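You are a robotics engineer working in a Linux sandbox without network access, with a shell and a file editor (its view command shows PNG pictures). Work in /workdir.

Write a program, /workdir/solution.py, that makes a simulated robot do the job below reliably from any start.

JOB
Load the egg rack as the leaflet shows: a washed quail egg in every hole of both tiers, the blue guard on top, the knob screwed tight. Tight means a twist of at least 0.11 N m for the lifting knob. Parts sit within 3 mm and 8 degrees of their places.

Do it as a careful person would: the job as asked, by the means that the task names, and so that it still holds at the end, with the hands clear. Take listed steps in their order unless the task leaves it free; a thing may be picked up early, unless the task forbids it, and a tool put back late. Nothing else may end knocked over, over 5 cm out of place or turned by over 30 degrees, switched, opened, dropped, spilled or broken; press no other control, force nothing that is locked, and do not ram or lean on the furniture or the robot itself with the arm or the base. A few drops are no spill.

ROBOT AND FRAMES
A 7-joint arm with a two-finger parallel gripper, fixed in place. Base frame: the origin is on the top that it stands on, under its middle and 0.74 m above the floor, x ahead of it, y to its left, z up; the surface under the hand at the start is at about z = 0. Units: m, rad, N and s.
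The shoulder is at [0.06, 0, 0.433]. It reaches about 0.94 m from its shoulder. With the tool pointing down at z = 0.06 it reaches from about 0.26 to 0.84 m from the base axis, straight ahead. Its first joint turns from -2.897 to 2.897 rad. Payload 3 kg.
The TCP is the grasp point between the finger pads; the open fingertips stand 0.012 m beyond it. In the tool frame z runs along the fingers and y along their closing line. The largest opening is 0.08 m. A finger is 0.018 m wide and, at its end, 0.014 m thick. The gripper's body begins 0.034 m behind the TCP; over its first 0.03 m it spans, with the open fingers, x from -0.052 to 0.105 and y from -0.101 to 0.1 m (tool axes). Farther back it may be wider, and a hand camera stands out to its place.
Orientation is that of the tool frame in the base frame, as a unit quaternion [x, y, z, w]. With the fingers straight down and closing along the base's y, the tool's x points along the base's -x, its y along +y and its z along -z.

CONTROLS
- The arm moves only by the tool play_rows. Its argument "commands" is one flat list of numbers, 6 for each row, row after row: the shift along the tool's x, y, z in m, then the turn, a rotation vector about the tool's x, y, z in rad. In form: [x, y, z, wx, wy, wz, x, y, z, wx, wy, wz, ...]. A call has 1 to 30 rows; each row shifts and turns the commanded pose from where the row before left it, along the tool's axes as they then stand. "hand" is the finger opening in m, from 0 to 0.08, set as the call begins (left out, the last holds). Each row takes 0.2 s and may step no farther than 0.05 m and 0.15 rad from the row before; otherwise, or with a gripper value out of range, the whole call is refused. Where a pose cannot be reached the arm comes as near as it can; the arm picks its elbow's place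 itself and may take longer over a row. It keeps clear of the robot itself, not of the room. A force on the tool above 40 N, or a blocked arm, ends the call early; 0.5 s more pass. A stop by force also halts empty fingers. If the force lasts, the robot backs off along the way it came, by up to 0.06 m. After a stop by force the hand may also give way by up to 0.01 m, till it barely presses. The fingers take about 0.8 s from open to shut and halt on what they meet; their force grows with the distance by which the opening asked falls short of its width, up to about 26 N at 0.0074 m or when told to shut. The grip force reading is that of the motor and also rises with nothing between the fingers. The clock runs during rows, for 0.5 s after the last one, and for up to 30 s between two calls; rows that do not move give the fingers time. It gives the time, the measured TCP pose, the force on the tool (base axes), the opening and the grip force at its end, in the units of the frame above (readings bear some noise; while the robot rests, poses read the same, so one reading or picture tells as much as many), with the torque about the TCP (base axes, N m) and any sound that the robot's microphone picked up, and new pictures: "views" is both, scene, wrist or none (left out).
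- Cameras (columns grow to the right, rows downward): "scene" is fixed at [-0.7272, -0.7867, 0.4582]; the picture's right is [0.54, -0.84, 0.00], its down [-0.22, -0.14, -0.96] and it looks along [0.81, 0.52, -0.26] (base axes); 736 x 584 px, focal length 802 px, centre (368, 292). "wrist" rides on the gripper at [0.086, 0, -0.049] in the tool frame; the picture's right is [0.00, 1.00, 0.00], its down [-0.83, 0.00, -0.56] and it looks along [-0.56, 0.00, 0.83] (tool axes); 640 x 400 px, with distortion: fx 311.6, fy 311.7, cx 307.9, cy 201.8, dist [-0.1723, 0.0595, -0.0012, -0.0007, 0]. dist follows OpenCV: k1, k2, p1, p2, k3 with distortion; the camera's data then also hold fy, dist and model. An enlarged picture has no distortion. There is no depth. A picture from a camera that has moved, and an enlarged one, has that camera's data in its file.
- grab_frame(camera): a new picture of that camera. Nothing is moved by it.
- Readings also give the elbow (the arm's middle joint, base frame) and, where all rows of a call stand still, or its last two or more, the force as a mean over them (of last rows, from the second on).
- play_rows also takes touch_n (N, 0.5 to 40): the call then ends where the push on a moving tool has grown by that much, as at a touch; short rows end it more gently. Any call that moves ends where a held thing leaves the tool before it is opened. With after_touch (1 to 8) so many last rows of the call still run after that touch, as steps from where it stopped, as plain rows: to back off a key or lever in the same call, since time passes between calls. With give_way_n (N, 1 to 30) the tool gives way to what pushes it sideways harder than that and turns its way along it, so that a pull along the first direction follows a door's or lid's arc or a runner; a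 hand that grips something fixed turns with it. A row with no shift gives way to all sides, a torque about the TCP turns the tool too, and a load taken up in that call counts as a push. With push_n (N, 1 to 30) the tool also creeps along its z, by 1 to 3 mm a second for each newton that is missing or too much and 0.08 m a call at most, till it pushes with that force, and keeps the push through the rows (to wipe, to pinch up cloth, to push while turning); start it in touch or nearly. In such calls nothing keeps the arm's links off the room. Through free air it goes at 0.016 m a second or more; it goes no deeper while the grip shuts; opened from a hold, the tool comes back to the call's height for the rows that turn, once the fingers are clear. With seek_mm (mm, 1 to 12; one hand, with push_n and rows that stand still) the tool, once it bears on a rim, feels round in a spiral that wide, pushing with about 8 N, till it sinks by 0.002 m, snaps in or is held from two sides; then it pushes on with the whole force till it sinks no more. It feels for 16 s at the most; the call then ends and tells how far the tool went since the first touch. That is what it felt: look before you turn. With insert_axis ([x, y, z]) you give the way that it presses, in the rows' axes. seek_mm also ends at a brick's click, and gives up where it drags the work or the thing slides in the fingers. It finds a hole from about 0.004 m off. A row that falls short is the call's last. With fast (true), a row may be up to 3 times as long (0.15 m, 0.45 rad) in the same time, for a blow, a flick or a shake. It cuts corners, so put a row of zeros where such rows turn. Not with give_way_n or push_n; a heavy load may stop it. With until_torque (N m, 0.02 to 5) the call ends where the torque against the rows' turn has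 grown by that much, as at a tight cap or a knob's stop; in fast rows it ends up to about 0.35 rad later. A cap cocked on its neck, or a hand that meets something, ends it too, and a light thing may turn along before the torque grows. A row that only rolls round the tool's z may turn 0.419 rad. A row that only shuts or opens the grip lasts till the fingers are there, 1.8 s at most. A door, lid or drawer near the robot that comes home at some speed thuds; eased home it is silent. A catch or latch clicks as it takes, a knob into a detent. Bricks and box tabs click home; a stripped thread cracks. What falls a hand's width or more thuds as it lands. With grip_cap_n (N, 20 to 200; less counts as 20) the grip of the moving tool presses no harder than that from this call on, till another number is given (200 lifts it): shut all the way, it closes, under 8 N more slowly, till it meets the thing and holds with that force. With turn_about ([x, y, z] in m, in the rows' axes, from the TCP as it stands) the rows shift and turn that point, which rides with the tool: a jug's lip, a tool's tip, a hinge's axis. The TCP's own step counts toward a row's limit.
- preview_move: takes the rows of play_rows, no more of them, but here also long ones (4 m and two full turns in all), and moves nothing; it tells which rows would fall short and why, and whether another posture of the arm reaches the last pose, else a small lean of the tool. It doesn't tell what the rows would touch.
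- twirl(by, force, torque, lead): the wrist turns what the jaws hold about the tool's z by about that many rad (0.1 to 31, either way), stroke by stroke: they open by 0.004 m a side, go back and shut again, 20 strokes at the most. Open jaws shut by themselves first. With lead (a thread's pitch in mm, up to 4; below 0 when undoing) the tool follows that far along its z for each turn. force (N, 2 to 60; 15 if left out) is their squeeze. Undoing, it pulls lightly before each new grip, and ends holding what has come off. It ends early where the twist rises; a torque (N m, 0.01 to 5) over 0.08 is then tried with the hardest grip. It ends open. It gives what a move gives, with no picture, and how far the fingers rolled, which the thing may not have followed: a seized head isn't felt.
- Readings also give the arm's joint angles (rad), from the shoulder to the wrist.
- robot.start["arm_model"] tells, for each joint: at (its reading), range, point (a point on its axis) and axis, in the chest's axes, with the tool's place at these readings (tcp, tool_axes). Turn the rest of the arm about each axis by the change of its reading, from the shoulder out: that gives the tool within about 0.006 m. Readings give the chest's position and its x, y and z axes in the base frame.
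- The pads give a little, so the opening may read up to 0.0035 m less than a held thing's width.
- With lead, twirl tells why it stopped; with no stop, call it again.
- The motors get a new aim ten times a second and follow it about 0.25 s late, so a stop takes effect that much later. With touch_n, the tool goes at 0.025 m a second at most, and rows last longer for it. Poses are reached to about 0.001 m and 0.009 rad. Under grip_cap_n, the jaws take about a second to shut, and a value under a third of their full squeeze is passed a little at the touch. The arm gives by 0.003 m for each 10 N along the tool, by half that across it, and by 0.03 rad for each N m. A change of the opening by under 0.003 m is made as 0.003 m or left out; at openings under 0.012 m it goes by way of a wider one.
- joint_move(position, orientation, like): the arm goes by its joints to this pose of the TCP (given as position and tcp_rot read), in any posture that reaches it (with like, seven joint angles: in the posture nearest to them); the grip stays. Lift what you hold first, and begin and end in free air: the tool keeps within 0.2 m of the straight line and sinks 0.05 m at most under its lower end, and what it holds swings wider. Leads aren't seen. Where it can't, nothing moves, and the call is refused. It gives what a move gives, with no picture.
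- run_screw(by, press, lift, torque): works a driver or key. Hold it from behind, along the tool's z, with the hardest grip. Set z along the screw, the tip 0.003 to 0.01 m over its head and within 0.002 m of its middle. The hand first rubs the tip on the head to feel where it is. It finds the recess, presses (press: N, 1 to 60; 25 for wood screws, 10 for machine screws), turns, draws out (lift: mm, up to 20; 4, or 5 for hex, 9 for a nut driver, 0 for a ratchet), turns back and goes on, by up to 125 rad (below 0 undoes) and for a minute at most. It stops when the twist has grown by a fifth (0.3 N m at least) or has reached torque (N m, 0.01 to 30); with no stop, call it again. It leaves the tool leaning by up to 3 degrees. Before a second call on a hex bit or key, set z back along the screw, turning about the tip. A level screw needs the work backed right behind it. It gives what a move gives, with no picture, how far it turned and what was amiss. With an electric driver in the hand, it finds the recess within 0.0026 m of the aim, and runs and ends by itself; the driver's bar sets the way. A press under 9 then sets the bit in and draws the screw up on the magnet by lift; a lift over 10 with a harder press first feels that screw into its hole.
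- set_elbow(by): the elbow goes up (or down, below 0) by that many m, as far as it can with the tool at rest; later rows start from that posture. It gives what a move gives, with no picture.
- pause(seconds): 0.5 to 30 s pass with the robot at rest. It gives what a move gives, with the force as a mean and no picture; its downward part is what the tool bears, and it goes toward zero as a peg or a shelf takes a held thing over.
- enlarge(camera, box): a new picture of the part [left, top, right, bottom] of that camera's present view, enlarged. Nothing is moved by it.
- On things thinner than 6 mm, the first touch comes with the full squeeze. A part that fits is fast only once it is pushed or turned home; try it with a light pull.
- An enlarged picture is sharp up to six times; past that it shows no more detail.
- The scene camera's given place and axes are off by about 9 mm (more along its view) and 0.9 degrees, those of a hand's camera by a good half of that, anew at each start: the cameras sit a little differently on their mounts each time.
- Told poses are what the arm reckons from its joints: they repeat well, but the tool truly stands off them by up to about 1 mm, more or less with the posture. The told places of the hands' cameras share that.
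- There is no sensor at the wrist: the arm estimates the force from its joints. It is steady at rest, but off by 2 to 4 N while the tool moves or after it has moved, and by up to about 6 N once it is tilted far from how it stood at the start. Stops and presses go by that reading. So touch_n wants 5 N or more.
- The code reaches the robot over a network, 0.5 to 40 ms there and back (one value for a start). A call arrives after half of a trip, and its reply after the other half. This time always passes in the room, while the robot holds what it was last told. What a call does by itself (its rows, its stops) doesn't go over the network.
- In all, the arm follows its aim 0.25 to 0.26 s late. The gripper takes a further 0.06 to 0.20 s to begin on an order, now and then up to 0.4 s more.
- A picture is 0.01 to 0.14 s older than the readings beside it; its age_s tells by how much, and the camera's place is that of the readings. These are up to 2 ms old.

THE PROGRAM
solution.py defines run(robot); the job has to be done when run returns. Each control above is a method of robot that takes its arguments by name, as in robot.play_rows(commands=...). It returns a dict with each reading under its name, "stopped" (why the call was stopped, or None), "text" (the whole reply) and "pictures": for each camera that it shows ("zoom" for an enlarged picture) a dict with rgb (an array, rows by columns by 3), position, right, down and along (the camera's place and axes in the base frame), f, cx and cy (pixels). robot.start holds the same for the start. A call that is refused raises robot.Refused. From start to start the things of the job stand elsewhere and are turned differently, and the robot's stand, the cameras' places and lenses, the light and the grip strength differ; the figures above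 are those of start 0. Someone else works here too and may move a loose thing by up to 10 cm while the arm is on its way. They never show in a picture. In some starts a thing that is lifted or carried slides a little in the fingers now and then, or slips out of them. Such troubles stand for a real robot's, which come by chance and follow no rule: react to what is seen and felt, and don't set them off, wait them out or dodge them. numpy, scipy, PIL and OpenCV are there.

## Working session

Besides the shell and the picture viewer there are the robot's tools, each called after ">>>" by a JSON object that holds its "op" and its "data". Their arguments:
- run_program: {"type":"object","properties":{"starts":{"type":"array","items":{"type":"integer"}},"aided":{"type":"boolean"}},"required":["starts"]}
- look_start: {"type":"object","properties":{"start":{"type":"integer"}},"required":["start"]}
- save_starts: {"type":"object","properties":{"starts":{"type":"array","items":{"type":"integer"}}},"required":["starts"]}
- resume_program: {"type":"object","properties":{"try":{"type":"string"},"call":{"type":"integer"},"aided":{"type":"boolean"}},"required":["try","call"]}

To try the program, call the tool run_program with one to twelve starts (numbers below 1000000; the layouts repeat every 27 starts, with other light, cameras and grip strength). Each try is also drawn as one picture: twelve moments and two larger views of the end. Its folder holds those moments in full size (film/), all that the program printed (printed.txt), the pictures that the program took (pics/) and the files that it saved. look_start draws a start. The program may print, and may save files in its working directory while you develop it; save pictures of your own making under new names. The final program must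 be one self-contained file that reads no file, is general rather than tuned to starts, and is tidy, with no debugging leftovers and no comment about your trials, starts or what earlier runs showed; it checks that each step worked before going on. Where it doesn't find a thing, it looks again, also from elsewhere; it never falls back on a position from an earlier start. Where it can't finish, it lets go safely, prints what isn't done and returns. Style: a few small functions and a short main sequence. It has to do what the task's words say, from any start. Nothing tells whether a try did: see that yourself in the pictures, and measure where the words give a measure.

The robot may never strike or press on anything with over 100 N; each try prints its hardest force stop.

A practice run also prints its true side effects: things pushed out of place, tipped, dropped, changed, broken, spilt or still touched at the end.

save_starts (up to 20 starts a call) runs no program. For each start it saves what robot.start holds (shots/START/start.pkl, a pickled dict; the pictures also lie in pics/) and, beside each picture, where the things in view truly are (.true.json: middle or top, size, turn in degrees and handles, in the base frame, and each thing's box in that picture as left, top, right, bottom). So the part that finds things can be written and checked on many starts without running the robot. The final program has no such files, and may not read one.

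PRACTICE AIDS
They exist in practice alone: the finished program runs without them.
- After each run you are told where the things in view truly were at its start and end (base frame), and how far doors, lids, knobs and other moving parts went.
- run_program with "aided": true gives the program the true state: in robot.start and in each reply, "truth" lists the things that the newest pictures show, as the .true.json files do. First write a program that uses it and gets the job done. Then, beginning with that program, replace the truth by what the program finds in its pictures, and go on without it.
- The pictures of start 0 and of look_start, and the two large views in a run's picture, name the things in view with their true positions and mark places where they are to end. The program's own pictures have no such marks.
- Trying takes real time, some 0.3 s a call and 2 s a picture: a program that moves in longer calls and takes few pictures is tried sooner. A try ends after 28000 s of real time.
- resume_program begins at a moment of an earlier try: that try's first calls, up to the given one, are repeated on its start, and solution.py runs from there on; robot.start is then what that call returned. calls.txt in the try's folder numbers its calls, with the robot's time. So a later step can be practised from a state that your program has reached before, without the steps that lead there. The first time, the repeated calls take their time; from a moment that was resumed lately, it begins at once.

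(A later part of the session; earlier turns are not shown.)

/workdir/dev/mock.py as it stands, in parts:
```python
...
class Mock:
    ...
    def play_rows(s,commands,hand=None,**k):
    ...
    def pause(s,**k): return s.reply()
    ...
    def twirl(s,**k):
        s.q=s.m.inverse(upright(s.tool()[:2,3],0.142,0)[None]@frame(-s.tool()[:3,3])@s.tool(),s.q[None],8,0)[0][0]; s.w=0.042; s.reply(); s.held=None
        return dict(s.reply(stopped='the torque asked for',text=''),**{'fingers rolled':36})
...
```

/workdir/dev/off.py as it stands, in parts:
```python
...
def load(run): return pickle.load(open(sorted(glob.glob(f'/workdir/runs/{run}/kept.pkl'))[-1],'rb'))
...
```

```bash
cd /workdir && grep -n -B12 -A14 "fingers don't get round the knob" runs/026_start100/log.txt | cut -c1-190; echo; grep -n -B8 -A3 "fingers missed" runs/026_start106/log.txt runs/026_start98/log.txt | cut -d: -f2- | cut -c1-210; sed -n '/ room /,/grasp tier/p' runs/026_start101/log.txt | grep -v search | cut -c1-170 | head -40
```

```text
372-676 sight rack (332.7 315.8 0.0 y-18.3 t0.0) match 0.70 moved 0.28 pic 117
373-678   fits 0.85 0.84
374-678 held guard shift [0.00 0.08 -0.61] turn [0.03 -0.07 0.08] match 0.85 width 19.90 pic 118
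375-681 NOTE play_rows ["stopped in row 11: touch [333.00 315.60 123.60]
376-681   lowered guard [-0.05 -0.37 -0.61] [-1.10 0.10 2.50]
377-686 placed guard [-0.17 -0.61 0.00] 0.85 pic 119
378-686 grasp knob 0.41 0.15 (412.4 -67.5 10.0 y0.0 t0.0) yaw 0.00 lean 0.00 [-0.19 0.33 0.00 2.79 0.00 0.02 -0.19] offset 0
379-688 POSTURE [-0.19 0.01 0.00 2.85 0.00 0.28 -0.19] [0.08 0.01 -0.27 2.85 0.01 0.28 -0.20]
380-691   search knob 0.69 (418.0 -65.9 10.0 y0.0 t0.0)
381-691   ways up 0.82 0.50 0.60 0.54
382-691 sight knob (412.4 -68.0 10.0 y0.0 t0.0) match 0.87 moved 0.48 pic 120
383-694 NOTE play_rows ["stopped in row 6: touch [412.60 -68.40 49.60]
384:695 TROUBLE the fingers don't get round the knob
385-708   search knob 0.66 (418.2 -14.5 10.0 y0.0 t0.0)
386-708 stock knob (413.2 -15.4 10.0 y0.0 t0.0) pic 122,123,124
387-708 grasp knob 0.49 0.21 (413.2 -15.4 10.0 y0.0 t0.0) yaw 0.00 lean 0.00 [-0.04 0.33 0.00 2.81 0.00 0.01 -0.05] offset 0
388-709 POSTURE [-0.04 -0.00 0.00 2.87 0.00 0.28 -0.05] [0.35 -0.00 -0.40 2.87 -0.00 0.27 -0.04]
389-712   search knob 0.66 (418.8 -17.8 10.0 y0.0 t0.0)
390-712   ways up 0.79 0.48 0.42 0.51
391-712 sight knob (413.2 -14.9 10.0 y0.0 t0.0) match 0.84 moved 0.48 pic 125
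392-715   at grasp [-0.43 0.19 0.80] [2.70 -0.10 2.60]
393-716   gripped 32.80 [2.70 0.00 2.40]
394-717 place 0.20 [0.86 0.16 0.00 2.67 0.00 0.32 0.50]
395-721   search rack 0.77 (332.7 314.8 0.0 y-19.6 t0.0)
396-721 sight rack (332.7 315.3 0.0 y-19.3 t0.0) match 0.83 moved 0.43 pic 126
397-723   fits 0.79 0.79
398-723 held knob shift [-0.17 -0.06 -0.56] turn [0.00 0.33 0.00] match 0.79 width 32.80 pic 127

 touch [349.00 155.60 75.40]
runs/026_start106/log.txt-237-413   lowered spacer [0.24 0.42 -0.70] [-0.50 -0.40 1.50]
runs/026_start106/log.txt-238-418 placed spacer [0.34 0.31 0.00] 0.65 pic 75
runs/026_start106/log.txt-239-418 grasp tier 0.53 0.36 (230.1 -66.3 10.0 y29.8 t0.0) yaw 300.00 lean 45.00 [-0.44 0.44 -0.00 2.62 0.08 0.87 0.01] offset 0
runs/026_start106/log.txt-240-423   search tier 0.84 (231.1 -66.3 10.0 y30.0 t0.0)
runs/026_start106/log.txt-241-423 sight tier (230.6 -66.5 10.0 y30.0 t0.0) match 0.93 moved 0.58 pic 76
runs/026_start106/log.txt-242-426   at grasp [0.73 -0.38 -0.65] [0.50 0.20 0.30]
runs/026_start106/log.txt-243-427   gripped 0.00 [0.10 0.10 0.10]
244:429 TROUBLE the fingers missed the tier
runs/026_start106/log.txt-245-442   search guard 0.84 (365.3 -65.9 10.0 y30.0 t0.0)
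runs/026_start106/log.txt-246-442   search tier 0.84 (233.3 -121.9 10.0 y30.0 t0.0)
runs/026_start106/log.txt-247-442   search knob 0.60 (411.9 -263.3 10.0 y0.0 t0.0)
--
runs/026_start98/log.txt-330-566   lowered guard [0.26 0.07 0.16] [0.00 0.80 -1.70]
runs/026_start98/log.txt-331-571 placed guard [0.35 0.24 0.00] 0.86 pic 103
runs/026_start98/log.txt-332-571 grasp knob 0.68 0.58 (401.3 -338.9 10.0 y0.0 t0.0) yaw 0.00 lean 0.00 [-0.78 0.48 0.00 2.41 0.00 0.25 -0.78] offset 0
runs/026_start98/log.txt-333-576   search knob 0.73 (406.9 -342.3 10.0 y0.0 t0.0)
runs/026_start98/log.txt-334-576   ways up 0.78 0.47 0.51 0.49
runs/026_start98/log.txt-335-576 sight knob (401.8 -338.8 10.0 y0.0 t0.0) match 0.83 moved 0.47 pic 104
runs/026_start98/log.txt-336-579   at grasp [-0.60 -0.29 0.50] [-2.70 1.50 -1.90]
runs/026_start98/log.txt-337-580   gripped 0.00 [-1.10 1.40 -2.20]
338:582 TROUBLE the fingers missed the knob
runs/026_start98/log.txt-339-595   search knob 0.89 (352.2 -250.9 10.0 y0.0 t0.0)
runs/026_start98/log.txt-340-595 stock knob (349.5 -252.7 10.0 y0.0 t0.0) pic 106,107,108
runs/026_start98/log.txt-341-595 grasp knob 0.80 0.55 (349.5 -252.7 10.0 y0.0 t0.0) yaw 350.00 lean 0.00 [-0.72 0.36 0.00 2.72 0.00 0.07 -0.55] offset 0
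 69 room (312.1 128.6 0.0 y21.7 t0.0) [30.31 17.50 0.00] 0.18 [1.37 0.53 -0.49 2.49 -0.20 0.88 -0.39]
 74 sight rack (315.7 125.3 0.0 y21.7 t0.0) match 0.23 moved 4.88 pic 18
 74 TROUBLE the rack is not where it was
 90 post (253.1 77.4 0.0 y19.1 t0.0) 0.68 pic 21,22,23
 90 room (253.1 77.4 0.0 y19.1 t0.0) [89.27 32.49 0.00] 0.48 [0.36 0.43 0.00 2.55 0.02 0.95 0.01]
 94 sight rack (253.2 77.2 0.0 y19.1 t0.0) match 0.67 moved 0.25 pic 24
 97   gripped 10.00 [0.00 -2.70 -0.80]
114 post (329.7 106.5 0.0 y19.4 t0.0) 0.68 pic 26,27,28
114 TROUBLE the rack has not come along
129 post (329.7 106.4 0.0 y18.9 t0.0) 0.63 pic 31,32,33
129 room (329.7 106.4 0.0 y18.9 t0.0) [32.89 11.97 0.00] 0.58 [1.34 0.55 -0.54 2.49 -0.19 0.86 -0.43]
134 sight rack (329.5 106.2 0.0 y18.9 t0.0) match 0.71 moved 0.32 pic 34
137   gripped 10.00 [-0.40 0.00 1.20]
156 post (362.9 118.4 0.0 y19.4 t0.0) 0.65 pic 36,37,38
156 grasp tier 0.77 0.70 (240.9 -238.7 10.0 y35.3 t0.0) yaw 300.00 lean 45.00 [-0.34 0.62 -0.37 2.29 0.00 1.03 -0.30] offset 0
```

```bash
cd /workdir && for s in 101 103 98 57 35; do echo == $s; grep -E "twirl|lowered knob" runs/026_start$s/log.txt | cut -c1-330; grep "sight rack" runs/026_start$s/log.txt | awk '{print $7}' | tr '\n' ' '; echo; done; ls runs/026_start101; cat runs/026_start101/printed.txt | tail -5
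```

```text
== 101
708   lowered knob [-0.07 -0.48 0.63] [-1.50 0.10 3.80]
709 NOTE twirl ['fingers rolled: 18.85', 'strokes: 7'] [360.80 117.00 153.70]
709   twirl (360.8 117.0 153.7 y49.4 t0.8) 18.85 None
710 NOTE twirl ['fingers rolled: 15.708', 'strokes: 6'] [357.40 113.20 153.50]
710   twirl (357.4 113.2 153.5 y48.5 t0.6) 34.56 None
711 NOTE twirl ['fingers rolled: 3.211', 'strokes: 4', 'stopped: the twist at the wrist rose to the torque asked for'] [356.50 112.90 151.70]
711   twirl (356.5 112.9 151.7 y-147.4 t1.1) 37.77 the twist at the wrist rose to the torque asked for
y21.7 y19.1 y18.9 y19.4 y19.4 y20.3 y20.4 y20.1 y20.3 y20.5 y20.5 y21.4 y21.2 y19.4 y20.8 y21.1 y21.7 y21.1 y20.6 y19.9 y20.5 y19.1 
== 103
619   lowered knob [0.37 0.44 5.94] [0.90 -1.40 1.10]
621 NOTE twirl ['fingers rolled: 19.024', 'strokes: 7'] [359.60 109.20 151.50]
621   twirl (359.6 109.2 151.5 y49.2 t0.7) 19.02 None
622 NOTE twirl ['fingers rolled: 15.708', 'strokes: 6'] [352.00 112.60 152.10]
622   twirl (352.0 112.6 152.1 y49.8 t1.4) 34.73 None
623 NOTE twirl ['fingers rolled: 2.618', 'strokes: 3', 'stopped: the twist at the wrist rose to the torque asked for'] [347.30 109.70 152.40]
623   twirl (347.3 109.7 152.4 y114.9 t1.2) 37.35 the twist at the wrist rose to the torque asked for
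y-5.4 y-5.5 y-5.6 y-5.3 y-5.7 y-5.3 y-5.2 y-4.1 y-4.4 y-5.2 y-4.9 y-5.2 y-5.2 y-5.4 y-4.7 y-5.3 y-5.2 y-5.3 y-6.4 y-5.6 
== 98
617   lowered knob [-0.13 0.45 0.73] [-1.60 -0.20 -0.10]
618 NOTE twirl ['fingers rolled: 16.057', 'strokes: 6'] [369.20 74.60 152.50]
618   twirl (369.2 74.6 152.5 y38.5 t0.9) 16.06 None
619 NOTE twirl ['fingers rolled: 15.533', 'strokes: 6'] [369.70 73.30 149.90]
619   twirl (369.7 73.3 149.9 y48.2 t1.2) 31.59 None
620 NOTE twirl ['fingers rolled: 5.986', 'strokes: 4', 'stopped: the twist at the wrist rose to the torque asked for'] [367.90 72.50 150.00]
620   twirl (367.9 72.5 150.0 y86.6 t1.2) 37.58 the twist at the wrist rose to the torque asked for
y-11.8 y-11.9 y-12.5 y-13.7 y-13.3 y-13.5 y-13.8 y-13.9 y-13.4 y-13.9 y-11.8 y-12.8 y-12.1 y-12.3 y-13.2 y-13.1 y-13.3 y-13.8 y-11.9 
== 57
689   lowered knob [-0.21 -0.20 0.59] [0.40 -1.20 0.60]
690 NOTE twirl ['fingers rolled: 19.024', 'strokes: 7'] [462.60 278.60 150.40]
690   twirl (462.6 278.6 150.4 y69.0 t0.8) 19.02 None
691 NOTE twirl ['fingers rolled: 15.708', 'strokes: 6'] [462.60 278.30 147.60]
691   twirl (462.6 278.3 147.6 y68.5 t0.3) 34.73 None
692 NOTE twirl ['fingers rolled: 2.356', 'strokes: 3', 'stopped: the twist at the wrist rose to the torque asked for'] [462.10 278.90 146.50]
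692   twirl (462.1 278.9 146.5 y151.6 t0.3) 37.09 the twist at the wrist rose to the torque asked for
y-28.0 y-28.1 y-28.5 y-27.4 y-27.7 y-27.7 y-27.5 y-29.1 y-29.0 y-29.0 y-28.3 y-29.0 y-28.8 y-28.8 y-28.7 y-28.5 y-28.6 y-28.6 y-28.5 y-28.3 y-28.5 y-28.3 
== 35
883   lowered knob [0.22 -0.12 0.53] [1.50 -0.30 2.30]
884 NOTE twirl ['fingers rolled: 15.533', 'strokes: 6'] [326.80 -156.60 151.30]
884   twirl (326.8 -156.6 151.3 y-0.5 t0.2) 15.53 None
885 NOTE twirl ['fingers rolled: 15.708', 'strokes: 6'] [327.00 -156.50 148.50]
885   twirl (327.0 -156.5 148.5 y-1.0 t0.4) 31.24 None
886 NOTE twirl ['fingers rolled: 5.445', 'strokes: 4', 'stopped: the twist at the wrist rose to the torque asked for'] [326.60 -157.40 148.20]
886   twirl (326.6 -157.4 148.2 y60.9 t0.1) 36.69 the twist at the wrist rose to the torque asked for
y15.5 y15.2 y15.5 y15.8 y16.4 y17.5 y17.6 y17.0 y17.0 y16.1 y16.7 y16.7 y16.3 y17.3 y17.5 y15.6 y14.4 y14.5 y14.8 y14.6 y16.0 y16.8 y17.1 y17.0 y16.5 y16.8 y16.4 y15.5 
calls.txt
film
film.png
kept.pkl
log.txt
pics
printed.txt
solution.py
The rack is loaded and its knob is tight.
mounted 17 real 760 s, cpu 86 s
```

```bash
cd /workdir && cat > dev/tw.py <<'EOF'
import numpy as np
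LEAD = 2.0
def run(robot):
    r = robot.start
    print(np.round(r['position'], 4), np.round(r['joint angles'], 2))
    for _ in range(6):
        r = robot.twirl(by=31, torque=0.19, lead=LEAD)
        print(np.round(r['position'], 4), np.round(r['joint angles'], 2), r['fingers rolled'], r['stopped'], r['wrist_force'])
        if r['stopped']: break
    robot.play_rows(commands=[0, 0, -0.01, 0, 0, 0] * 8, hand=0.05, views='both')
EOF
cp dev/tw.py solution.py; sed -n 705,712p runs/026_start101/calls.txt; sed -n 617,624p runs/026_start103/calls.txt
```

```text
705 839.8 s enlarge
706 841.5 s play_rows
707 842.4 s play_rows
708 844.0 s play_rows
709 909.0 s twirl
710 969.3 s twirl
711 1002.1 s twirl
712 1003.0 s play_rows
617 728.3 s play_rows
618 729.3 s play_rows
619 730.6 s play_rows
620 746.0 s play_rows
621 813.7 s twirl
622 878.9 s twirl
623 906.6 s twirl
624 907.6 s play_rows
```

>>> {"op": "resume_program", "data": {"try": "026_start101", "call": 708, "aided": true}}

```text
start 101: the program ran to its end; ended at 996 s after 4 calls; force stops 0; side effects: none; picture: runs/027_start101/film.png
truly, at the start (base frame, m): egg rack foot middle [0.312, 0.129, 0.067], turned -99.0 degrees; egg tier middle [0.227, -0.08, 0.027], turned -85.0 degrees; washed quail egg middle [0.214, 0.428, 0.03], turned -90.0 degrees; washed quail egg middle [0.214, 0.376, 0.03], turned 0.0 degrees; washed quail egg middle [0.214, 0.324, 0.03], turned 90.0 degrees; washed quail egg middle [0.214, 0.272, 0.03], turned 180.0 degrees; washed quail egg middle [0.266, 0.428, 0.03], turned -90.0 degrees; washed quail egg middle [0.266, 0.376, 0.03], turned 0.0 degrees; egg tier middle [0.241, -0.239, 0.027], turned -85.0 degrees; washed quail egg middle [0.266, 0.324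, 0.03], turned 90.0 degrees; washed quail egg middle [0.266, 0.272, 0.03], turned 180.0 degrees; washed quail egg middle [0.318, 0.428, 0.03], turned -90.0 degrees; washed quail egg middle [0.318, 0.376, 0.03], turned 0.0 degrees; washed quail egg middle [0.318, 0.324, 0.03], turned 90.0 degrees; washed quail egg middle [0.318, 0.272, 0.03], turned 180.0 degrees; orange spacer middle [0.393, -0.169, 0.018], turned -86.0 degrees
truly, at the end (base frame, m): egg rack foot middle [0.357, 0.116, 0.067], turned -110.0 degrees; egg tier middle [0.358, 0.116, 0.089], turned -109.0 degrees; washed quail egg middle [0.327, 0.15, 0.035], turned 46.0 degrees; washed quail egg middle [0.343, 0.073, 0.085], turned 37.0 degrees; washed quail egg middle [0.312, 0.107, 0.036], turned 108.0 degrees; egg tier middle [0.357, 0.116, 0.041], turned 12.0 degrees; washed quail egg middle [0.372, 0.16, 0.036], turned 72.0 degrees; washed quail egg middle [0.313, 0.107, 0.084], turned 18.0 degrees; washed quail egg middle [0.328, 0.151, 0.085], turned -16.0 degrees; washed quail egg middle [0.372, 0.16, 0.084], turned 66.0 degrees; washed quail egg middle [0.403, 0.125, 0.084], turned -156.0 degrees; blue egg guard middle [0.357, 0.116, 0.114], turned -50.0 degrees; lifting knob middle [0.357, 0.116, 0.137], turned -157.0 degrees; egg rack leaflet middle [0.62, 0.121, 0.133], turned -85.0 degrees; green egg board middle [0.269, 0.35, 0.016], turned -90.0 degrees; tier board middle [0.298, -0.153, 0.016], turned -85.0 degrees
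[0.3629 0.1184 0.1561] [-0.04  0.13  0.31  2.92 -0.37  0.11 -0.23]
[0.3605 0.1171 0.1541] [ 1.09  0.17 -0.51  2.89  0.77  0.12  2.09] 18.85 None [-0.8, 1.0, 0.9]
[0.3601 0.1174 0.1516] [ 1.15  0.19 -0.55  2.88  0.82  0.12  2.09] 15.708 None [-1.0, 0.8, -0.2]
[0.3571 0.1172 0.1503] [ 0.86  0.16 -0.33  2.92  0.51  0.08  1.14] 2.356 the twist at the wrist rose to the torque asked for [0.7, -1.0, 0.1]
```

```bash
cd /workdir && sed -i 's/^LEAD = .*/LEAD = 3.0/' dev/tw.py && cp dev/tw.py solution.py
```

```text
(no output)
```

>>> {"op": "resume_program", "data": {"try": "026_start101", "call": 708, "aided": true}}

```text
start 101: the program ran to its end; ended at 984 s after 4 calls; force stops 1, the hardest at 40 N; side effects: none; picture: runs/028_start101/film.png
truly, at the start (base frame, m): egg rack foot middle [0.312, 0.129, 0.067], turned -99.0 degrees; egg tier middle [0.227, -0.08, 0.027], turned -85.0 degrees; washed quail egg middle [0.214, 0.428, 0.03], turned -90.0 degrees; washed quail egg middle [0.214, 0.376, 0.03], turned 0.0 degrees; washed quail egg middle [0.214, 0.324, 0.03], turned 90.0 degrees; washed quail egg middle [0.214, 0.272, 0.03], turned 180.0 degrees; washed quail egg middle [0.266, 0.428, 0.03], turned -90.0 degrees; washed quail egg middle [0.266, 0.376, 0.03], turned 0.0 degrees; egg tier middle [0.241, -0.239, 0.027], turned -85.0 degrees; washed quail egg middle [0.266, 0.324, 0.03], turned 90.0 degrees; washed quail egg middle [0.266, 0.272, 0.03], turned 180.0 degrees; washed quail egg middle [0.318, 0.428, 0.03], turned -90.0 degrees; washed quail egg middle [0.318, 0.376, 0.03], turned 0.0 degrees; washed quail egg middle [0.318, 0.324, 0.03], turned 90.0 degrees; washed quail egg middle [0.318, 0.272, 0.03],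 turned 180.0 degrees; orange spacer middle [0.393, -0.169, 0.018], turned -86.0 degrees
truly, at the end (base frame, m): egg rack foot middle [0.358, 0.115, 0.067], turned -105.0 degrees; egg tier middle [0.358, 0.115, 0.09], turned -104.0 degrees; washed quail egg middle [0.325, 0.147, 0.035], turned 51.0 degrees; washed quail egg middle [0.314, 0.102, 0.036], turned 112.0 degrees; egg tier middle [0.358, 0.115, 0.041], turned 17.0 degrees; washed quail egg middle [0.369, 0.16, 0.036], turned 76.0 degrees; washed quail egg middle [0.314, 0.103, 0.084], turned 22.0 degrees; washed quail egg middle [0.325, 0.147, 0.085], turned -13.0 degrees; washed quail egg middle [0.391, 0.083, 0.085], turned -34.0 degrees; washed quail egg middle [0.37, 0.16, 0.084], turned 70.0 degrees; washed quail egg middle [0.402, 0.127, 0.085], turned -152.0 degrees; blue egg guard middle [0.358, 0.115, 0.114], turned -45.0 degrees; lifting knob middle [0.358, 0.115, 0.139], turned 112.0 degrees; egg rack leaflet middle [0.62, 0.121, 0.133], turned -85.0 degrees; green egg board middle [0.269, 0.35, 0.016], turned -90.0 degrees; tier board middle [0.298, -0.153, 0.016], turned -85.0 degrees
[0.3629 0.1184 0.1561] [-0.04  0.13  0.31  2.92 -0.37  0.11 -0.23]
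[0.3627 0.1181 0.1526] [ 1.86  0.52 -1.16  2.8   1.35  0.49  2.02] 8.692 None [-0.9, 1.6, 0.8]
[0.3598 0.1165 0.1507] [ 1.13  0.19 -0.55  2.89  0.77  0.13  2.07] 15.359 None [0.3, 1.4, 1.0]
[0.3598 0.1165 0.1506] [ 0.96  0.16 -0.42  2.9   0.58  0.11  1.59] 2.339 the force on the tool passed its limit at 40 N (the readings are from after the stop); the commanded pose is now the measured one [-1.9, 0.3, 0.9]
```

>>> {"op": "resume_program", "data": {"try": "026_start103", "call": 620, "aided": true}}

```text
start 103: the program ran to its end; ended at 917 s after 4 calls; force stops 0; side effects: none; picture: runs/029_start103/film.png
truly, at the start (base frame, m): egg rack foot middle [0.351, 0.077, 0.067], turned -65.0 degrees; egg tier middle [0.256, -0.115, 0.027], turned -90.0 degrees; washed quail egg middle [0.214, 0.378, 0.03], turned -90.0 degrees; washed quail egg middle [0.214, 0.326, 0.03], turned 0.0 degrees; washed quail egg middle [0.214, 0.274, 0.03], turned 90.0 degrees; washed quail egg middle [0.214, 0.222, 0.03], turned 180.0 degrees; washed quail egg middle [0.266, 0.378, 0.03], turned -90.0 degrees; washed quail egg middle [0.266, 0.326, 0.03], turned 0.0 degrees; egg tier middle [0.256, -0.275, 0.027], turned -90.0 degrees; washed quail egg middle [0.266, 0.274, 0.03], turned 90.0 degrees; washed quail egg middle [0.266, 0.222, 0.03], turned 180.0 degrees; washed quail egg middle [0.318, 0.378, 0.03], turned -90.0 degrees; washed quail egg middle [0.318, 0.326, 0.03], turned 0.0 degrees; washed quail egg middle [0.318, 0.274, 0.03], turned 90.0 degrees; washed quail egg middle [0.318, 0.222, 0.03], turned 180.0 degrees; orange spacer middle [0.357, -0.339, 0.018], turned -9.0 degrees
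truly, at the end (base frame, m): egg rack foot middle [0.352, 0.112, 0.067], turned -94.0 degrees; egg tier middle [0.352, 0.112, 0.041], turned 26.0 degrees; washed quail egg middle [0.311, 0.092, 0.036], turned 94.0 degrees; washed quail egg middle [0.357, 0.158, 0.085], turned 38.0 degrees; washed quail egg middle [0.39, 0.085, 0.084], turned 150.0 degrees; washed quail egg middle [0.314, 0.138, 0.035], turned -29.0 degrees; washed quail egg middle [0.356, 0.158, 0.036], turned -10.0 degrees; egg tier middle [0.352, 0.112, 0.089], turned -155.0 degrees; washed quail egg middle [0.31, 0.093, 0.085], turned -53.0 degrees; washed quail egg middle [0.348, 0.066, 0.084], turned 154.0 degrees; washed quail egg middle [0.394, 0.132, 0.036], turned -157.0 degrees; washed quail egg middle [0.315, 0.139, 0.085], turned 1.0 degrees; washed quail egg middle [0.394, 0.131, 0.085], turned -17.0 degrees; blue egg guard middle [0.352, 0.112, 0.114], turned -95.0 degrees; lifting knob middle [0.352, 0.112, 0.137], turned 107.0 degrees; green egg board middle [0.269, 0.302, 0.016], turned -90.0 degrees
[0.3638 0.1105 0.1534] [ 0.22  0.13  0.11  2.94 -0.05  0.07 -0.68]
[0.3572 0.1118 0.1514] [ 1.    0.17 -0.43  2.9   0.78  0.1   2.09] 19.024 None [1.2, -0.7, -1.3]
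[0.3535 0.1138 0.1477] [ 1.    0.18 -0.4   2.9   0.86  0.09  2.07] 15.708 None [0.6, -0.2, 0.5]
[0.3519 0.1122 0.1478] [ 0.2   0.14  0.11  2.96 -0.16  0.02 -0.42] 3.037 the twist at the wrist rose to the torque asked for [1.6, 0.1, 0.8]
```

```bash
cd /workdir && python3 - <<'EOF'
import pickle
k=pickle.load(open('runs/026_start103/kept.pkl','rb'))
t=k['kept'][-1]['truth']
print(type(t)); print(t if not isinstance(t,list) else [x for x in t if 'knob' in str(x) or 'foot' in str(x)])
EOF
grep -rn "tight\|torque" dev/*.py | head -10; ls runs | head -30 | tr '\n' ' '
```

```text
<class 'list'>
[{'name': 'egg rack foot', 'centre': [0.349, 0.108, 0.067], 'size': [0.14, 0.14, 0.134], 'yaw': -83.0, 'tilt': 0, 'foot_top_z': [0.0, 0.134]}, {'name': 'egg tier', 'centre': [0.349, 0.108, 0.041], 'size': [0.131, 0.133, 0.033], 'yaw': 37.0, 'tilt': 0, 'foot_top_z': [0.024, 0.057]}, {'name': 'washed quail egg', 'centre': [0.313, 0.081, 0.036], 'size': [0.027, 0.027, 0.034], 'yaw': 105.0, 'tilt': 5, 'foot_top_z': [0.018, 0.054]}, {'name': 'washed quail egg', 'centre': [0.355, 0.063, 0.035], 'size': [0.027, 0.027, 0.034], 'yaw': -104.0, 'tilt': 2, 'foot_top_z': [0.018, 0.053]}, {'name': 'washed quail egg', 'centre': [0.345, 0.154, 0.085], 'size': [0.027, 0.027, 0.034], 'yaw': 49.0, 'tilt': 4, 'foot_top_z': [0.067, 0.103]}, {'name': 'washed quail egg', 'centre': [0.391, 0.089, 0.084], 'size': [0.027, 0.027, 0.034], 'yaw': 161.0, 'tilt': 1, 'foot_top_z': [0.067, 0.102]}, {'name': 'washed quail egg', 'centre': [0.307, 0.127, 0.035], 'size': [0.027, 0.027, 0.034], 'yaw': -18.0, 'tilt': 1, 'foot_top_z': [0.018, 0.053]}, {'name': 'washed quail egg', 'centre': [0.344, 0.154, 0.036], 'size': [0.027, 0.027, 0.034], 'yaw': 1.0, 'tilt': 2, 'foot_top_z': [0.018, 0.054]}, {'name': 'egg tier', 'centre':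 [0.349, 0.108, 0.089], 'size': [0.131, 0.133, 0.033], 'yaw': -144.0, 'tilt': 0, 'foot_top_z': [0.073, 0.106]}, {'name': 'washed quail egg', 'centre': [0.312, 0.081, 0.085], 'size': [0.027, 0.027, 0.034], 'yaw': -43.0, 'tilt': 3, 'foot_top_z': [0.067, 0.103]}, {'name': 'washed quail egg', 'centre': [0.354, 0.063, 0.084], 'size': [0.027, 0.027, 0.034], 'yaw': 164.0, 'tilt': 2, 'foot_top_z': [0.067, 0.102]}, {'name': 'washed quail egg', 'centre': [0.386, 0.136, 0.036], 'size': [0.027, 0.027, 0.034], 'yaw': -146.0, 'tilt': 1, 'foot_top_z': [0.018, 0.053]}, {'name': 'washed quail egg', 'centre': [0.307, 0.127, 0.085], 'size': [0.027, 0.027, 0.034], 'yaw': 14.0, 'tilt': 4, 'foot_top_z': [0.067, 0.103]}, {'name': 'washed quail egg', 'centre': [0.392, 0.09, 0.036], 'size': [0.027, 0.027, 0.034], 'yaw': 63.0, 'tilt': 3, 'foot_top_z': [0.018, 0.054]}, {'name': 'washed quail egg', 'centre': [0.387, 0.135, 0.085], 'size': [0.027, 0.027, 0.034], 'yaw': -7.0, 'tilt': 2, 'foot_top_z': [0.067, 0.102]}, {'name': 'orange spacer', 'centre': [0.349, 0.109, 0.065], 'size': [0.023, 0.022, 0.016], 'yaw': 89.0, 'tilt': 0, 'foot_top_z': [0.057, 0.073]}]
dev/mock.py:25:        return {'position':T[:3,3],'tcp_rot':Rotation.from_matrix(T[:3,:3]).as_quat(),'joint angles':s.q,'grip_width':s.w,'wrist_force':[0,0,0],'ft_torque':[0,0,0],'stopped':stopped,'text':text,'pictures':{'wrist':pic,'zoom':pic}}
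dev/mock.py:49:        return dict(s.reply(stopped='the torque asked for',text=''),**{'fingers rolled':36})
dev/solution_keep.py:1134:    """Turn the knob down its thread till it is tight."""
dev/solution_keep.py:1137:        reply = arm.note(bench.robot.twirl(by=31, torque=KNOB_TORQUE, lead=1.0))
dev/solution_keep.py:1140:        if "torque asked for" in (reply["stopped"] or ""):
dev/solution_keep.py:1143:        raise Trouble("the knob does not get tight")
dev/solution_keep.py:1342:            extra = [l for l in reply['text'].split('\n') if l.split(':')[0] not in ('time', 'position', 'tcp_rot', 'wrist_force', 'ft_torque', 'grip_width', 'gripper_force', 'joint angles', 'elbow', 'chest position', 'chest axes', "joints allow a turn about the tool's z of", 'taken', 'every row is in reach', 'mean force') and name not in ('enlarge', 'pause') and not l.startswith('truth')]
dev/tw.py:7:        r = robot.twirl(by=31, torque=0.19, lead=LEAD)
003_start0 004_start14 005_start14 006_start20 006_start3 007_start18 008_start18 008_start20 008_start3 009_start20 009_start3 010_start20 011_start0 011_start1 011_start2 011_start5 011_start6 011_start7 012_start0 012_start2 013_start0 013_start1 013_start2 013_start6 013_start7 013_start8 014_start0 014_start1 014_start6 014_start7 
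```

```bash
cd /workdir && cat > dev/tw.py <<'EOF'
import numpy as np
def tr(robot):
    t = robot.grab_frame(camera='scene')['truth']
    y = {x['name']: x['yaw'] for x in t}
    return 'rack %s knob %s' % (y.get('egg rack foot'), y.get('lifting knob'))
def show(robot, r, tag):
    print(tag, np.round(np.array(r['position']) * 1000, 1), 'q7 %.2f' % r['joint angles'][6], r.get('fingers rolled', ''), (r['stopped'] or '')[:50], r['wrist_force'], r['ft_torque'][2], tr(robot))
def run(robot):
    show(robot, robot.start, 'start')
    for _ in range(6):
        r = robot.twirl(by=31, lead=1.5)
        show(robot, r, 'twirl')
        if r['stopped']: break
    show(robot, robot.play_rows(commands=[0, 0, 0, 0, 0, 0] * 2, hand=0.0, grip_cap_n=200), 'grip')
    show(robot, robot.play_rows(commands=[0, 0, 0, 0, 0, 0] * 10, push_n=10), 'push')
    for k in range(10):
        r = robot.play_rows(commands=[0, 0, 0, 0, 0, 0.04] + [0] * 18)
        show(robot, r, 'roll')
        if abs(r['ft_torque'][2]) > 0.35: break
    show(robot, robot.play_rows(commands=[0] * 12, hand=0.05), 'open')
    robot.play_rows(commands=[0, 0, -0.01, 0, 0, 0] * 8, hand=0.05, views='both')
EOF
cp dev/tw.py solution.py
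```

```text
(no output)
```

>>> {"op": "resume_program", "data": {"try": "026_start103", "call": 620, "aided": true}}

```text
start 103: the program ran to its end; ended at 983 s after 24 calls; force stops 0; side effects: none; picture: runs/030_start103/film.png
truly, at the start (base frame, m): egg rack foot middle [0.351, 0.077, 0.067], turned -65.0 degrees; egg tier middle [0.256, -0.115, 0.027], turned -90.0 degrees; washed quail egg middle [0.214, 0.378, 0.03], turned -90.0 degrees; washed quail egg middle [0.214, 0.326, 0.03], turned 0.0 degrees; washed quail egg middle [0.214, 0.274, 0.03], turned 90.0 degrees; washed quail egg middle [0.214, 0.222, 0.03], turned 180.0 degrees; washed quail egg middle [0.266, 0.378, 0.03], turned -90.0 degrees; washed quail egg middle [0.266, 0.326, 0.03], turned 0.0 degrees; egg tier middle [0.256, -0.275, 0.027], turned -90.0 degrees; washed quail egg middle [0.266, 0.274, 0.03], turned 90.0 degrees; washed quail egg middle [0.266, 0.222, 0.03], turned 180.0 degrees; washed quail egg middle [0.318, 0.378, 0.03], turned -90.0 degrees; washed quail egg middle [0.318, 0.326, 0.03], turned 0.0 degrees; washed quail egg middle [0.318, 0.274, 0.03], turned 90.0 degrees; washed quail egg middle [0.318, 0.222, 0.03], turned 180.0 degrees; orange spacer middle [0.357, -0.339, 0.018], turned -9.0 degrees
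truly, at the end (base frame, m): egg rack foot middle [0.34, 0.109, 0.067], turned 128.0 degrees; egg tier middle [0.339, 0.108, 0.041], turned -113.0 degrees; washed quail egg middle [0.357, 0.151, 0.036], turned -39.0 degrees; washed quail egg middle [0.312, 0.145, 0.035], turned 105.0 degrees; washed quail egg middle [0.366, 0.071, 0.085], turned -101.0 degrees; washed quail egg middle [0.294, 0.104, 0.084], turned 12.0 degrees; egg tier middle [0.339, 0.108, 0.089], turned 66.0 degrees; washed quail egg middle [0.358, 0.151, 0.085], turned 169.0 degrees; washed quail egg middle [0.313, 0.146, 0.084], turned 14.0 degrees; washed quail egg middle [0.385, 0.113, 0.085], turned -136.0 degrees; washed quail egg middle [0.294, 0.103, 0.036], turned -80.0 degrees; washed quail egg middle [0.32, 0.067, 0.085], turned -159.0 degrees; blue egg guard middle [0.339, 0.109, 0.114], turned 126.0 degrees; lifting knob middle [0.34, 0.109, 0.137], turned -59.0 degrees; green egg board middle [0.269, 0.302, 0.016], turned -90.0 degrees; egg rack leaflet middle [0.592, -0.026, 0.133], turned -88.0 degrees
start [363.8 110.5 153.4] q7 -0.68  stopped in row 5: it sank and bears again, or is h [4.0, 1.3, -3.0] 0.05 rack -65.0 knob 120.0
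twirl [361.  109.  150.9] q7 2.06 19.024  [2.7, 0.0, -0.6] 0.13 rack -64.0 knob 104.0
twirl [356.2 107.8 149.9] q7 2.09 15.708  [2.6, 0.5, -0.1] 0.0 rack -78.0 knob -76.0
twirl [345.5 109.9 149.3] q7 0.08 5.742  [2.6, -0.4, -1.4] -0.02 rack 145.0 knob -35.0
twirl [340.6 110.3 148.2] q7 -0.45 0.297 it turns too hard, or the strokes slip, at about 0 [2.5, 0.2, -0.2] 0.01 rack 128.0 knob -54.0
grip [340.3 110.1 148.1] q7 -0.46   [5.8, 1.1, -6.5] 0.07 rack 128.0 knob -54.0
push [340.5 110.2 147.8] q7 -0.45   [3.7, -3.7, 2.9] 0.08 rack 129.0 knob -53.0
roll [340.5 109.9 147.6] q7 -0.41   [2.2, -5.3, 5.2] 0.29 rack 129.0 knob -54.0
roll [340.7 110.  147.3] q7 -0.39   [-0.6, -1.9, 11.6] -0.09 rack 128.0 knob -56.0
roll [340.7 110.  147.1] q7 -0.36   [-1.6, -4.0, 12.3] 0.04 rack 128.0 knob -57.0
roll [340.6 110.1 146.9] q7 -0.34   [2.5, -1.8, 3.4] 0.38 rack 128.0 knob -59.0
open [340.6 110.6 144.6] q7 -0.33   [2.0, -1.2, 1.7] 0.1 rack 128.0 knob -59.0
```

```bash
cd /workdir && cat > dev/tw.py <<'EOF'
import numpy as np
def tr(robot):
    t = robot.grab_frame(camera='scene')['truth'] + robot.grab_frame(camera='wrist')['truth']
    y = {x['name']: x['yaw'] for x in t}
    a, b = y.get('egg rack foot', np.nan), y.get('lifting knob', np.nan)
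    return 'rack %s rel %s' % (a, (b - a) % 360)
def show(robot, r, tag):
    print(tag, 'z %.1f' % (r['position'][2] * 1000), 'q7 %.2f' % r['joint angles'][6], r.get('fingers rolled', ''), (r['stopped'] or '')[:50], 'fz', r['wrist_force'][2], 'tz', r['ft_torque'][2], tr(robot))
def run(robot):
    show(robot, robot.start, 'start')
    for _ in range(2):
        show(robot, robot.twirl(by=31, torque=0.19, lead=1.0), 'twirl')
    show(robot, robot.play_rows(commands=[0, 0, 0, 0, 0, -0.4] * 7), 'back')
    show(robot, robot.play_rows(commands=[0, 0, 0, 0, 0, 0] * 2, hand=0.0, grip_cap_n=200), 'grip')
    show(robot, robot.play_rows(commands=[0, 0, 0.00005, 0, 0, 0.3] * 5 + [0] * 18), 'roll')
    for k in range(20):
        r = robot.play_rows(commands=[0, 0, 0.00001, 0, 0, 0.07] + [0] * 18)
        show(robot, r, 'roll')
        if abs(r['ft_torque'][2]) > 0.35: break
    for k in range(8):
        show(robot, robot.play_rows(commands=[0, 0, 0, 0, 0, -0.04] + [0] * 18), 'undo')
    show(robot, robot.play_rows(commands=[0] * 12, hand=0.05), 'open')
EOF
cp dev/tw.py solution.py
```

```text
(no output)
```

>>> {"op": "resume_program", "data": {"try": "026_start57", "call": 689, "aided": true}}

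```text
start 57: the program ran to its end; ended at 963 s after 104 calls; force stops 0; side effects: none; picture: runs/031_start57/film.png
truly, at the start (base frame, m): egg rack foot middle [0.463, 0.278, 0.067], turned -88.0 degrees; egg tier middle [0.641, 0.237, 0.027], turned 2.0 degrees; washed quail egg middle [0.165, 0.215, 0.03], turned 0.0 degrees; washed quail egg middle [0.217, 0.215, 0.03], turned 90.0 degrees; washed quail egg middle [0.268, 0.216, 0.03], turned -180.0 degrees; washed quail egg middle [0.321, 0.216, 0.03], turned -90.0 degrees; washed quail egg middle [0.165, 0.267, 0.03], turned 0.0 degrees; washed quail egg middle [0.216, 0.267, 0.03], turned 90.0 degrees; egg tier middle [0.801, 0.243, 0.027], turned 2.0 degrees; washed quail egg middle [0.268, 0.268, 0.03], turned 180.0 degrees; washed quail egg middle [0.32, 0.268, 0.03], turned -90.0 degrees; washed quail egg middle [0.164, 0.319, 0.03], turned 0.0 degrees; washed quail egg middle [0.216, 0.319, 0.03], turned 90.0 degrees; washed quail egg middle [0.268, 0.32, 0.03], turned 180.0 degrees; washed quail egg middle [0.32, 0.32, 0.03], turned -90.0 degrees; orange spacer middle [0.733, 0.377, 0.018], turned 102.0 degrees
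truly, at the end (base frame, m): egg rack foot middle [0.464, 0.279, 0.067], turned -86.0 degrees; egg tier middle [0.464, 0.278, 0.041], turned 92.0 degrees; washed quail egg middle [0.503, 0.303, 0.085], turned -87.0 degrees; washed quail egg middle [0.505, 0.258, 0.085], turned 22.0 degrees; washed quail egg middle [0.502, 0.303, 0.035], turned 129.0 degrees; washed quail egg middle [0.462, 0.325, 0.084], turned -93.0 degrees; washed quail egg middle [0.423, 0.3, 0.085], turned -173.0 degrees; egg tier middle [0.464, 0.279, 0.089], turned 92.0 degrees; washed quail egg middle [0.465, 0.232, 0.036], turned -174.0 degrees; washed quail egg middle [0.466, 0.233, 0.085], turned -16.0 degrees; washed quail egg middle [0.504, 0.257, 0.036], turned 134.0 degrees; blue egg guard middle [0.464, 0.278, 0.114], turned 33.0 degrees; lifting knob middle [0.464, 0.279, 0.137], turned -21.0 degrees; green egg board middle [0.243, 0.271, 0.016], turned 0.0 degrees; tier board middle [0.719, 0.305, 0.016], turned 2.0 degrees; egg rack leaflet middle [0.484, 0.595, 0.133], turned 8.0 degrees
start z 153.6 q7 -0.78  stopped in row 5: the force on the tool changed by fz 0.6 tz 0.19 rack -88.0 rel 40.0
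twirl z 150.8 q7 2.07 19.024  fz 1.0 tz 0.01 rack -88.0 rel 32.0
twirl z 147.3 q7 2.07 15.708  fz 0.7 tz 0.04 rack -88.0 rel 212.0
back z 147.4 q7 -0.27   fz -0.5 tz -0.01 rack -88.0 rel 212.0
grip z 147.3 q7 -0.27   fz -0.2 tz -0.03 rack -88.0 rel 212.0
roll z 147.0 q7 0.97   fz -0.3 tz 0.07 rack -88.0 rel 126.0
roll z 147.0 q7 1.03   fz 0.9 tz 0.04 rack -88.0 rel 122.0
roll z 147.0 q7 1.09   fz 0.8 tz 0.06 rack -88.0 rel 118.0
roll z 147.0 q7 1.15   fz 1.3 tz 0.04 rack -88.0 rel 114.0
roll z 147.0 q7 1.21   fz 0.7 tz 0.07 rack -88.0 rel 110.0
roll z 146.9 q7 1.27   fz 1.9 tz 0.06 rack -88.0 rel 106.0
roll z 146.8 q7 1.33   fz 0.2 tz 0.09 rack -88.0 rel 102.0
roll z 146.8 q7 1.39   fz 1.5 tz 0.01 rack -88.0 rel 99.0
roll z 146.8 q7 1.45   fz 1.3 tz 0.03 rack -88.0 rel 95.0
roll z 146.8 q7 1.51   fz 0.7 tz 0.02 rack -88.0 rel 91.0
roll z 146.8 q7 1.57   fz 0.6 tz -0.1 rack -88.0 rel 87.0
roll z 146.7 q7 1.63   fz 1.5 tz 0.04 rack -88.0 rel 83.0
roll z 146.7 q7 1.69   fz 0.0 tz -0.03 rack -88.0 rel 79.0
roll z 146.7 q7 1.74   fz 1.4 tz 0.11 rack -88.0 rel 76.0
roll z 146.7 q7 1.80   fz 0.6 tz 0.1 rack -88.0 rel 72.0
roll z 146.7 q7 1.87   fz 0.5 tz 0.01 rack -88.0 rel 68.0
roll z 146.7 q7 1.92   fz 0.9 tz 0.07 rack -88.0 rel 64.0
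roll z 146.7 q7 1.95   fz 1.1 tz 0.01 rack -88.0 rel 60.0
roll z 146.6 q7 1.99   fz 1.6 tz 0.11 rack -88.0 rel 56.0
roll z 146.6 q7 2.04   fz 1.4 tz 0.1 rack -88.0 rel 52.0
roll z 146.6 q7 2.06   fz 2.7 tz 0.05 rack -88.0 rel 49.0
undo z 146.7 q7 2.02   fz 2.5 tz -0.03 rack -87.0 rel 49.0
undo z 146.7 q7 1.98   fz -0.2 tz -0.23 rack -87.0 rel 52.0
undo z 146.7 q7 1.95   fz 2.2 tz -0.01 rack -87.0 rel 54.0
undo z 146.7 q7 1.92   fz -0.2 tz -0.02 rack -86.0 rel 55.0
undo z 146.7 q7 1.89   fz -1.0 tz 0.03 rack -86.0 rel 57.0
undo z 146.7 q7 1.85   fz -0.2 tz -0.07 rack -86.0 rel 60.0
undo z 146.7 q7 1.81   fz 0.4 tz 0.01 rack -86.0 rel 62.0
undo z 146.7 q7 1.77   fz -0.8 tz 0.01 rack -86.0 rel 65.0
open z 146.5 q7 1.78   fz 0.2 tz 0.04 rack -86.0 rel 65.0
```

```bash
cd /workdir && cat > dev/tw.py <<'EOF'
import numpy as np
from scipy.spatial.transform import Rotation as R
def tr(robot):
    t = robot.grab_frame(camera='scene')['truth'] + robot.grab_frame(camera='wrist')['truth']
    y = {x['name']: x['yaw'] for x in t}
    a, b = y.get('egg rack foot', np.nan), y.get('lifting knob', np.nan)
    return 'rack %s rel %s' % (a, (b - a) % 360)
def show(robot, r, tag):
    m = R.from_quat(r['tcp_rot']).as_matrix()
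    p = [robot.pause(seconds=0.5) for _ in range(3)]
    print(tag, 'z %.1f' % (r['position'][2] * 1000), 'yaw %.1f' % np.degrees(np.arctan2(m[1, 0], m[0, 0])), r.get('fingers rolled', ''), (r['stopped'] or '')[:50], 'fz', r['wrist_force'][2], 'tz', r['ft_torque'][2], [x['ft_torque'][2] for x in p], tr(robot))
def run(robot):
    for _ in range(2):
        robot.twirl(by=31, torque=0.19, lead=1.0)
    show(robot, robot.twirl(by=2.3, torque=0.19, lead=1.0), 'twirl')
    q7 = robot.pause(seconds=0.5)['joint angles'][6]
    robot.play_rows(commands=[0, 0, 0, 0, 0, (-1.0 - q7) / 8] * 8)
    show(robot, robot.play_rows(commands=[0, 0, 0, 0, 0, 0] * 2, hand=0.0, grip_cap_n=200), 'grip')
    for k in range(18):
        r = robot.play_rows(commands=[0, 0, 0.00001, 0, 0, 0.07] + [0] * 18)
        show(robot, r, 'roll')
        if abs(r['ft_torque'][2]) > 0.6: break
    show(robot, robot.play_rows(commands=[0] * 12, hand=0.05), 'open')
EOF
cp dev/tw.py solution.py
```

```text
(no output)
```

>>> {"op": "resume_program", "data": {"try": "026_start57", "call": 689, "aided": true}}

```text
start 57: the program ran to its end; ended at 1035 s after 130 calls; force stops 0; side effects: none; picture: runs/032_start57/film.png
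truly, at the start (base frame, m): egg rack foot middle [0.463, 0.278, 0.067], turned -88.0 degrees; egg tier middle [0.641, 0.237, 0.027], turned 2.0 degrees; washed quail egg middle [0.165, 0.215, 0.03], turned 0.0 degrees; washed quail egg middle [0.217, 0.215, 0.03], turned 90.0 degrees; washed quail egg middle [0.268, 0.216, 0.03], turned -180.0 degrees; washed quail egg middle [0.321, 0.216, 0.03], turned -90.0 degrees; washed quail egg middle [0.165, 0.267, 0.03], turned 0.0 degrees; washed quail egg middle [0.216, 0.267, 0.03], turned 90.0 degrees; egg tier middle [0.801, 0.243, 0.027], turned 2.0 degrees; washed quail egg middle [0.268, 0.268, 0.03], turned 180.0 degrees; washed quail egg middle [0.32, 0.268, 0.03], turned -90.0 degrees; washed quail egg middle [0.164, 0.319, 0.03], turned 0.0 degrees; washed quail egg middle [0.216, 0.319, 0.03], turned 90.0 degrees; washed quail egg middle [0.268, 0.32, 0.03], turned 180.0 degrees; washed quail egg middle [0.32, 0.32, 0.03], turned -90.0 degrees; orange spacer middle [0.733, 0.377, 0.018], turned 102.0 degrees
truly, at the end (base frame, m): egg rack foot middle [0.463, 0.277, 0.067], turned -105.0 degrees; egg tier middle [0.462, 0.277, 0.041], turned 74.0 degrees; washed quail egg middle [0.507, 0.288, 0.084], turned -109.0 degrees; washed quail egg middle [0.495, 0.244, 0.085], turned 5.0 degrees; washed quail egg middle [0.507, 0.288, 0.035], turned 110.0 degrees; washed quail egg middle [0.476, 0.322, 0.084], turned -112.0 degrees; washed quail egg middle [0.43, 0.311, 0.085], turned 166.0 degrees; egg tier middle [0.463, 0.278, 0.089], turned 74.0 degrees; washed quail egg middle [0.475, 0.321, 0.035], turned 156.0 degrees; washed quail egg middle [0.449, 0.233, 0.036], turned 164.0 degrees; washed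 quail egg middle [0.45, 0.233, 0.085], turned -34.0 degrees; washed quail egg middle [0.418, 0.267, 0.085], turned 166.0 degrees; washed quail egg middle [0.494, 0.244, 0.035], turned 114.0 degrees; blue egg guard middle [0.463, 0.277, 0.114], turned 14.0 degrees; lifting knob middle [0.463, 0.277, 0.137], turned -74.0 degrees; green egg board middle [0.243, 0.271, 0.016], turned 0.0 degrees
twirl z 148.1 yaw 115.4 2.304  fz 0.4 tz 0.07 [0.07, 0.07, 0.07] rack -88.0 rel 79.0
grip z 148.2 yaw -107.6   fz 0.0 tz -0.01 [-0.02, -0.02, -0.03] rack -88.0 rel 79.0
roll z 148.2 yaw -111.3   fz -0.7 tz 0.07 [0.08, 0.07, 0.07] rack -88.0 rel 75.0
roll z 148.2 yaw -115.7   fz -0.7 tz 0.07 [0.05, 0.05, 0.04] rack -88.0 rel 71.0
roll z 148.2 yaw -119.5   fz 1.4 tz -0.01 [0.04, 0.01, 0.01] rack -88.0 rel 67.0
roll z 148.2 yaw -123.5   fz -0.1 tz 0.11 [0.05, 0.05, 0.05] rack -88.0 rel 63.0
roll z 148.1 yaw -127.4   fz -0.3 tz 0.12 [0.03, 0.01, 0.03] rack -88.0 rel 59.0
roll z 148.2 yaw -131.6   fz 0.5 tz 0.15 [0.04, 0.11, 0.04] rack -88.0 rel 55.0
roll z 148.2 yaw -135.3   fz 0.6 tz 0.13 [0.02, -0.08, -0.13] rack -88.0 rel 52.0
roll z 148.1 yaw -139.3   fz -0.5 tz 0.22 [0.04, 0.04, 0.0] rack -88.0 rel 48.0
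roll z 148.1 yaw -143.5   fz -1.2 tz 0.02 [0.04, -0.07, -0.05] rack -88.0 rel 44.0
roll z 148.1 yaw -147.4   fz 0.6 tz 0.3 [0.3, 0.22, 0.09] rack -88.0 rel 41.0
roll z 148.0 yaw -151.2   fz -0.3 tz 0.56 [0.24, 0.13, 0.18] rack -88.0 rel 38.0
roll z 147.9 yaw -155.2   fz -0.7 tz 0.23 [0.08, 0.16, 0.19] rack -88.0 rel 35.0
roll z 147.8 yaw -159.3   fz -0.6 tz 0.29 [0.11, 0.04, 0.15] rack -89.0 rel 33.0
roll z 147.7 yaw -163.4   fz 2.6 tz 0.18 [0.01, 0.04, 0.13] rack -92.0 rel 33.0
roll z 147.7 yaw -167.4   fz 0.4 tz 0.16 [0.07, 0.08, 0.08] rack -95.0 rel 32.0
roll z 147.8 yaw -171.5   fz 0.1 tz 0.08 [0.12, 0.1, 0.15] rack -98.0 rel 32.0
roll z 147.7 yaw -175.6   fz -0.9 tz 0.2 [0.19, 0.1, 0.06] rack -102.0 rel 32.0
roll z 147.5 yaw -179.5   fz 0.7 tz 0.24 [0.24, 0.26, 0.22] rack -105.0 rel 31.0
open z 147.8 yaw -179.5   fz -0.2 tz 0.15 [0.15, 0.15, 0.15] rack -105.0 rel 31.0
```

```bash
cd /workdir && cat > dev/tw.py <<'EOF'
import numpy as np
from scipy.spatial.transform import Rotation as R
def tr(robot):
    t = robot.grab_frame(camera='scene')['truth'] + robot.grab_frame(camera='wrist')['truth']
    y = {x['name']: x['yaw'] for x in t}
    a, b = y.get('egg rack foot', np.nan), y.get('lifting knob', np.nan)
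    return 'rack %s rel %s' % (a, (b - a) % 360)
def show(robot, r, tag):
    m = R.from_quat(r['tcp_rot']).as_matrix()
    p = [robot.pause(seconds=0.5) for _ in range(10)]
    t = [x['ft_torque'][2] for x in p]
    print(tag, 'z %.1f' % (r['position'][2] * 1000), 'yaw %.1f' % np.degrees(np.arctan2(m[1, 0], m[0, 0])), (r['stopped'] or '')[:50], r.get('heard', ''), 'fz %.1f' % np.mean([x['wrist_force'][2] for x in p]), 'tz', r['ft_torque'][2], '%.3f+-%.2f' % (np.mean(t), np.std(t)), tr(robot))
def run(robot):
    for _ in range(2):
        robot.twirl(by=31, torque=0.19, lead=1.0)
    robot.twirl(by=2.3, torque=0.19, lead=1.0)
    q7 = robot.pause(seconds=0.5)['joint angles'][6]
    robot.play_rows(commands=[0, 0, 0, 0, 0, (-1.0 - q7) / 8] * 8)
    robot.play_rows(commands=[0, 0, 0, 0, 0, 0] * 2, hand=0.0, grip_cap_n=200)
    show(robot, robot.play_rows(commands=[0, 0, 0.001, 0, 0, 0] * 4), 'push')
    for k in range(20):
        r = robot.play_rows(commands=[0, 0, 0.00001, 0, 0, 0.09] + [0] * 18)
        show(robot, r, 'roll')
    show(robot, robot.play_rows(commands=[0] * 12, hand=0.05), 'open')
EOF
cp dev/tw.py solution.py
```

```text
(no output)
```

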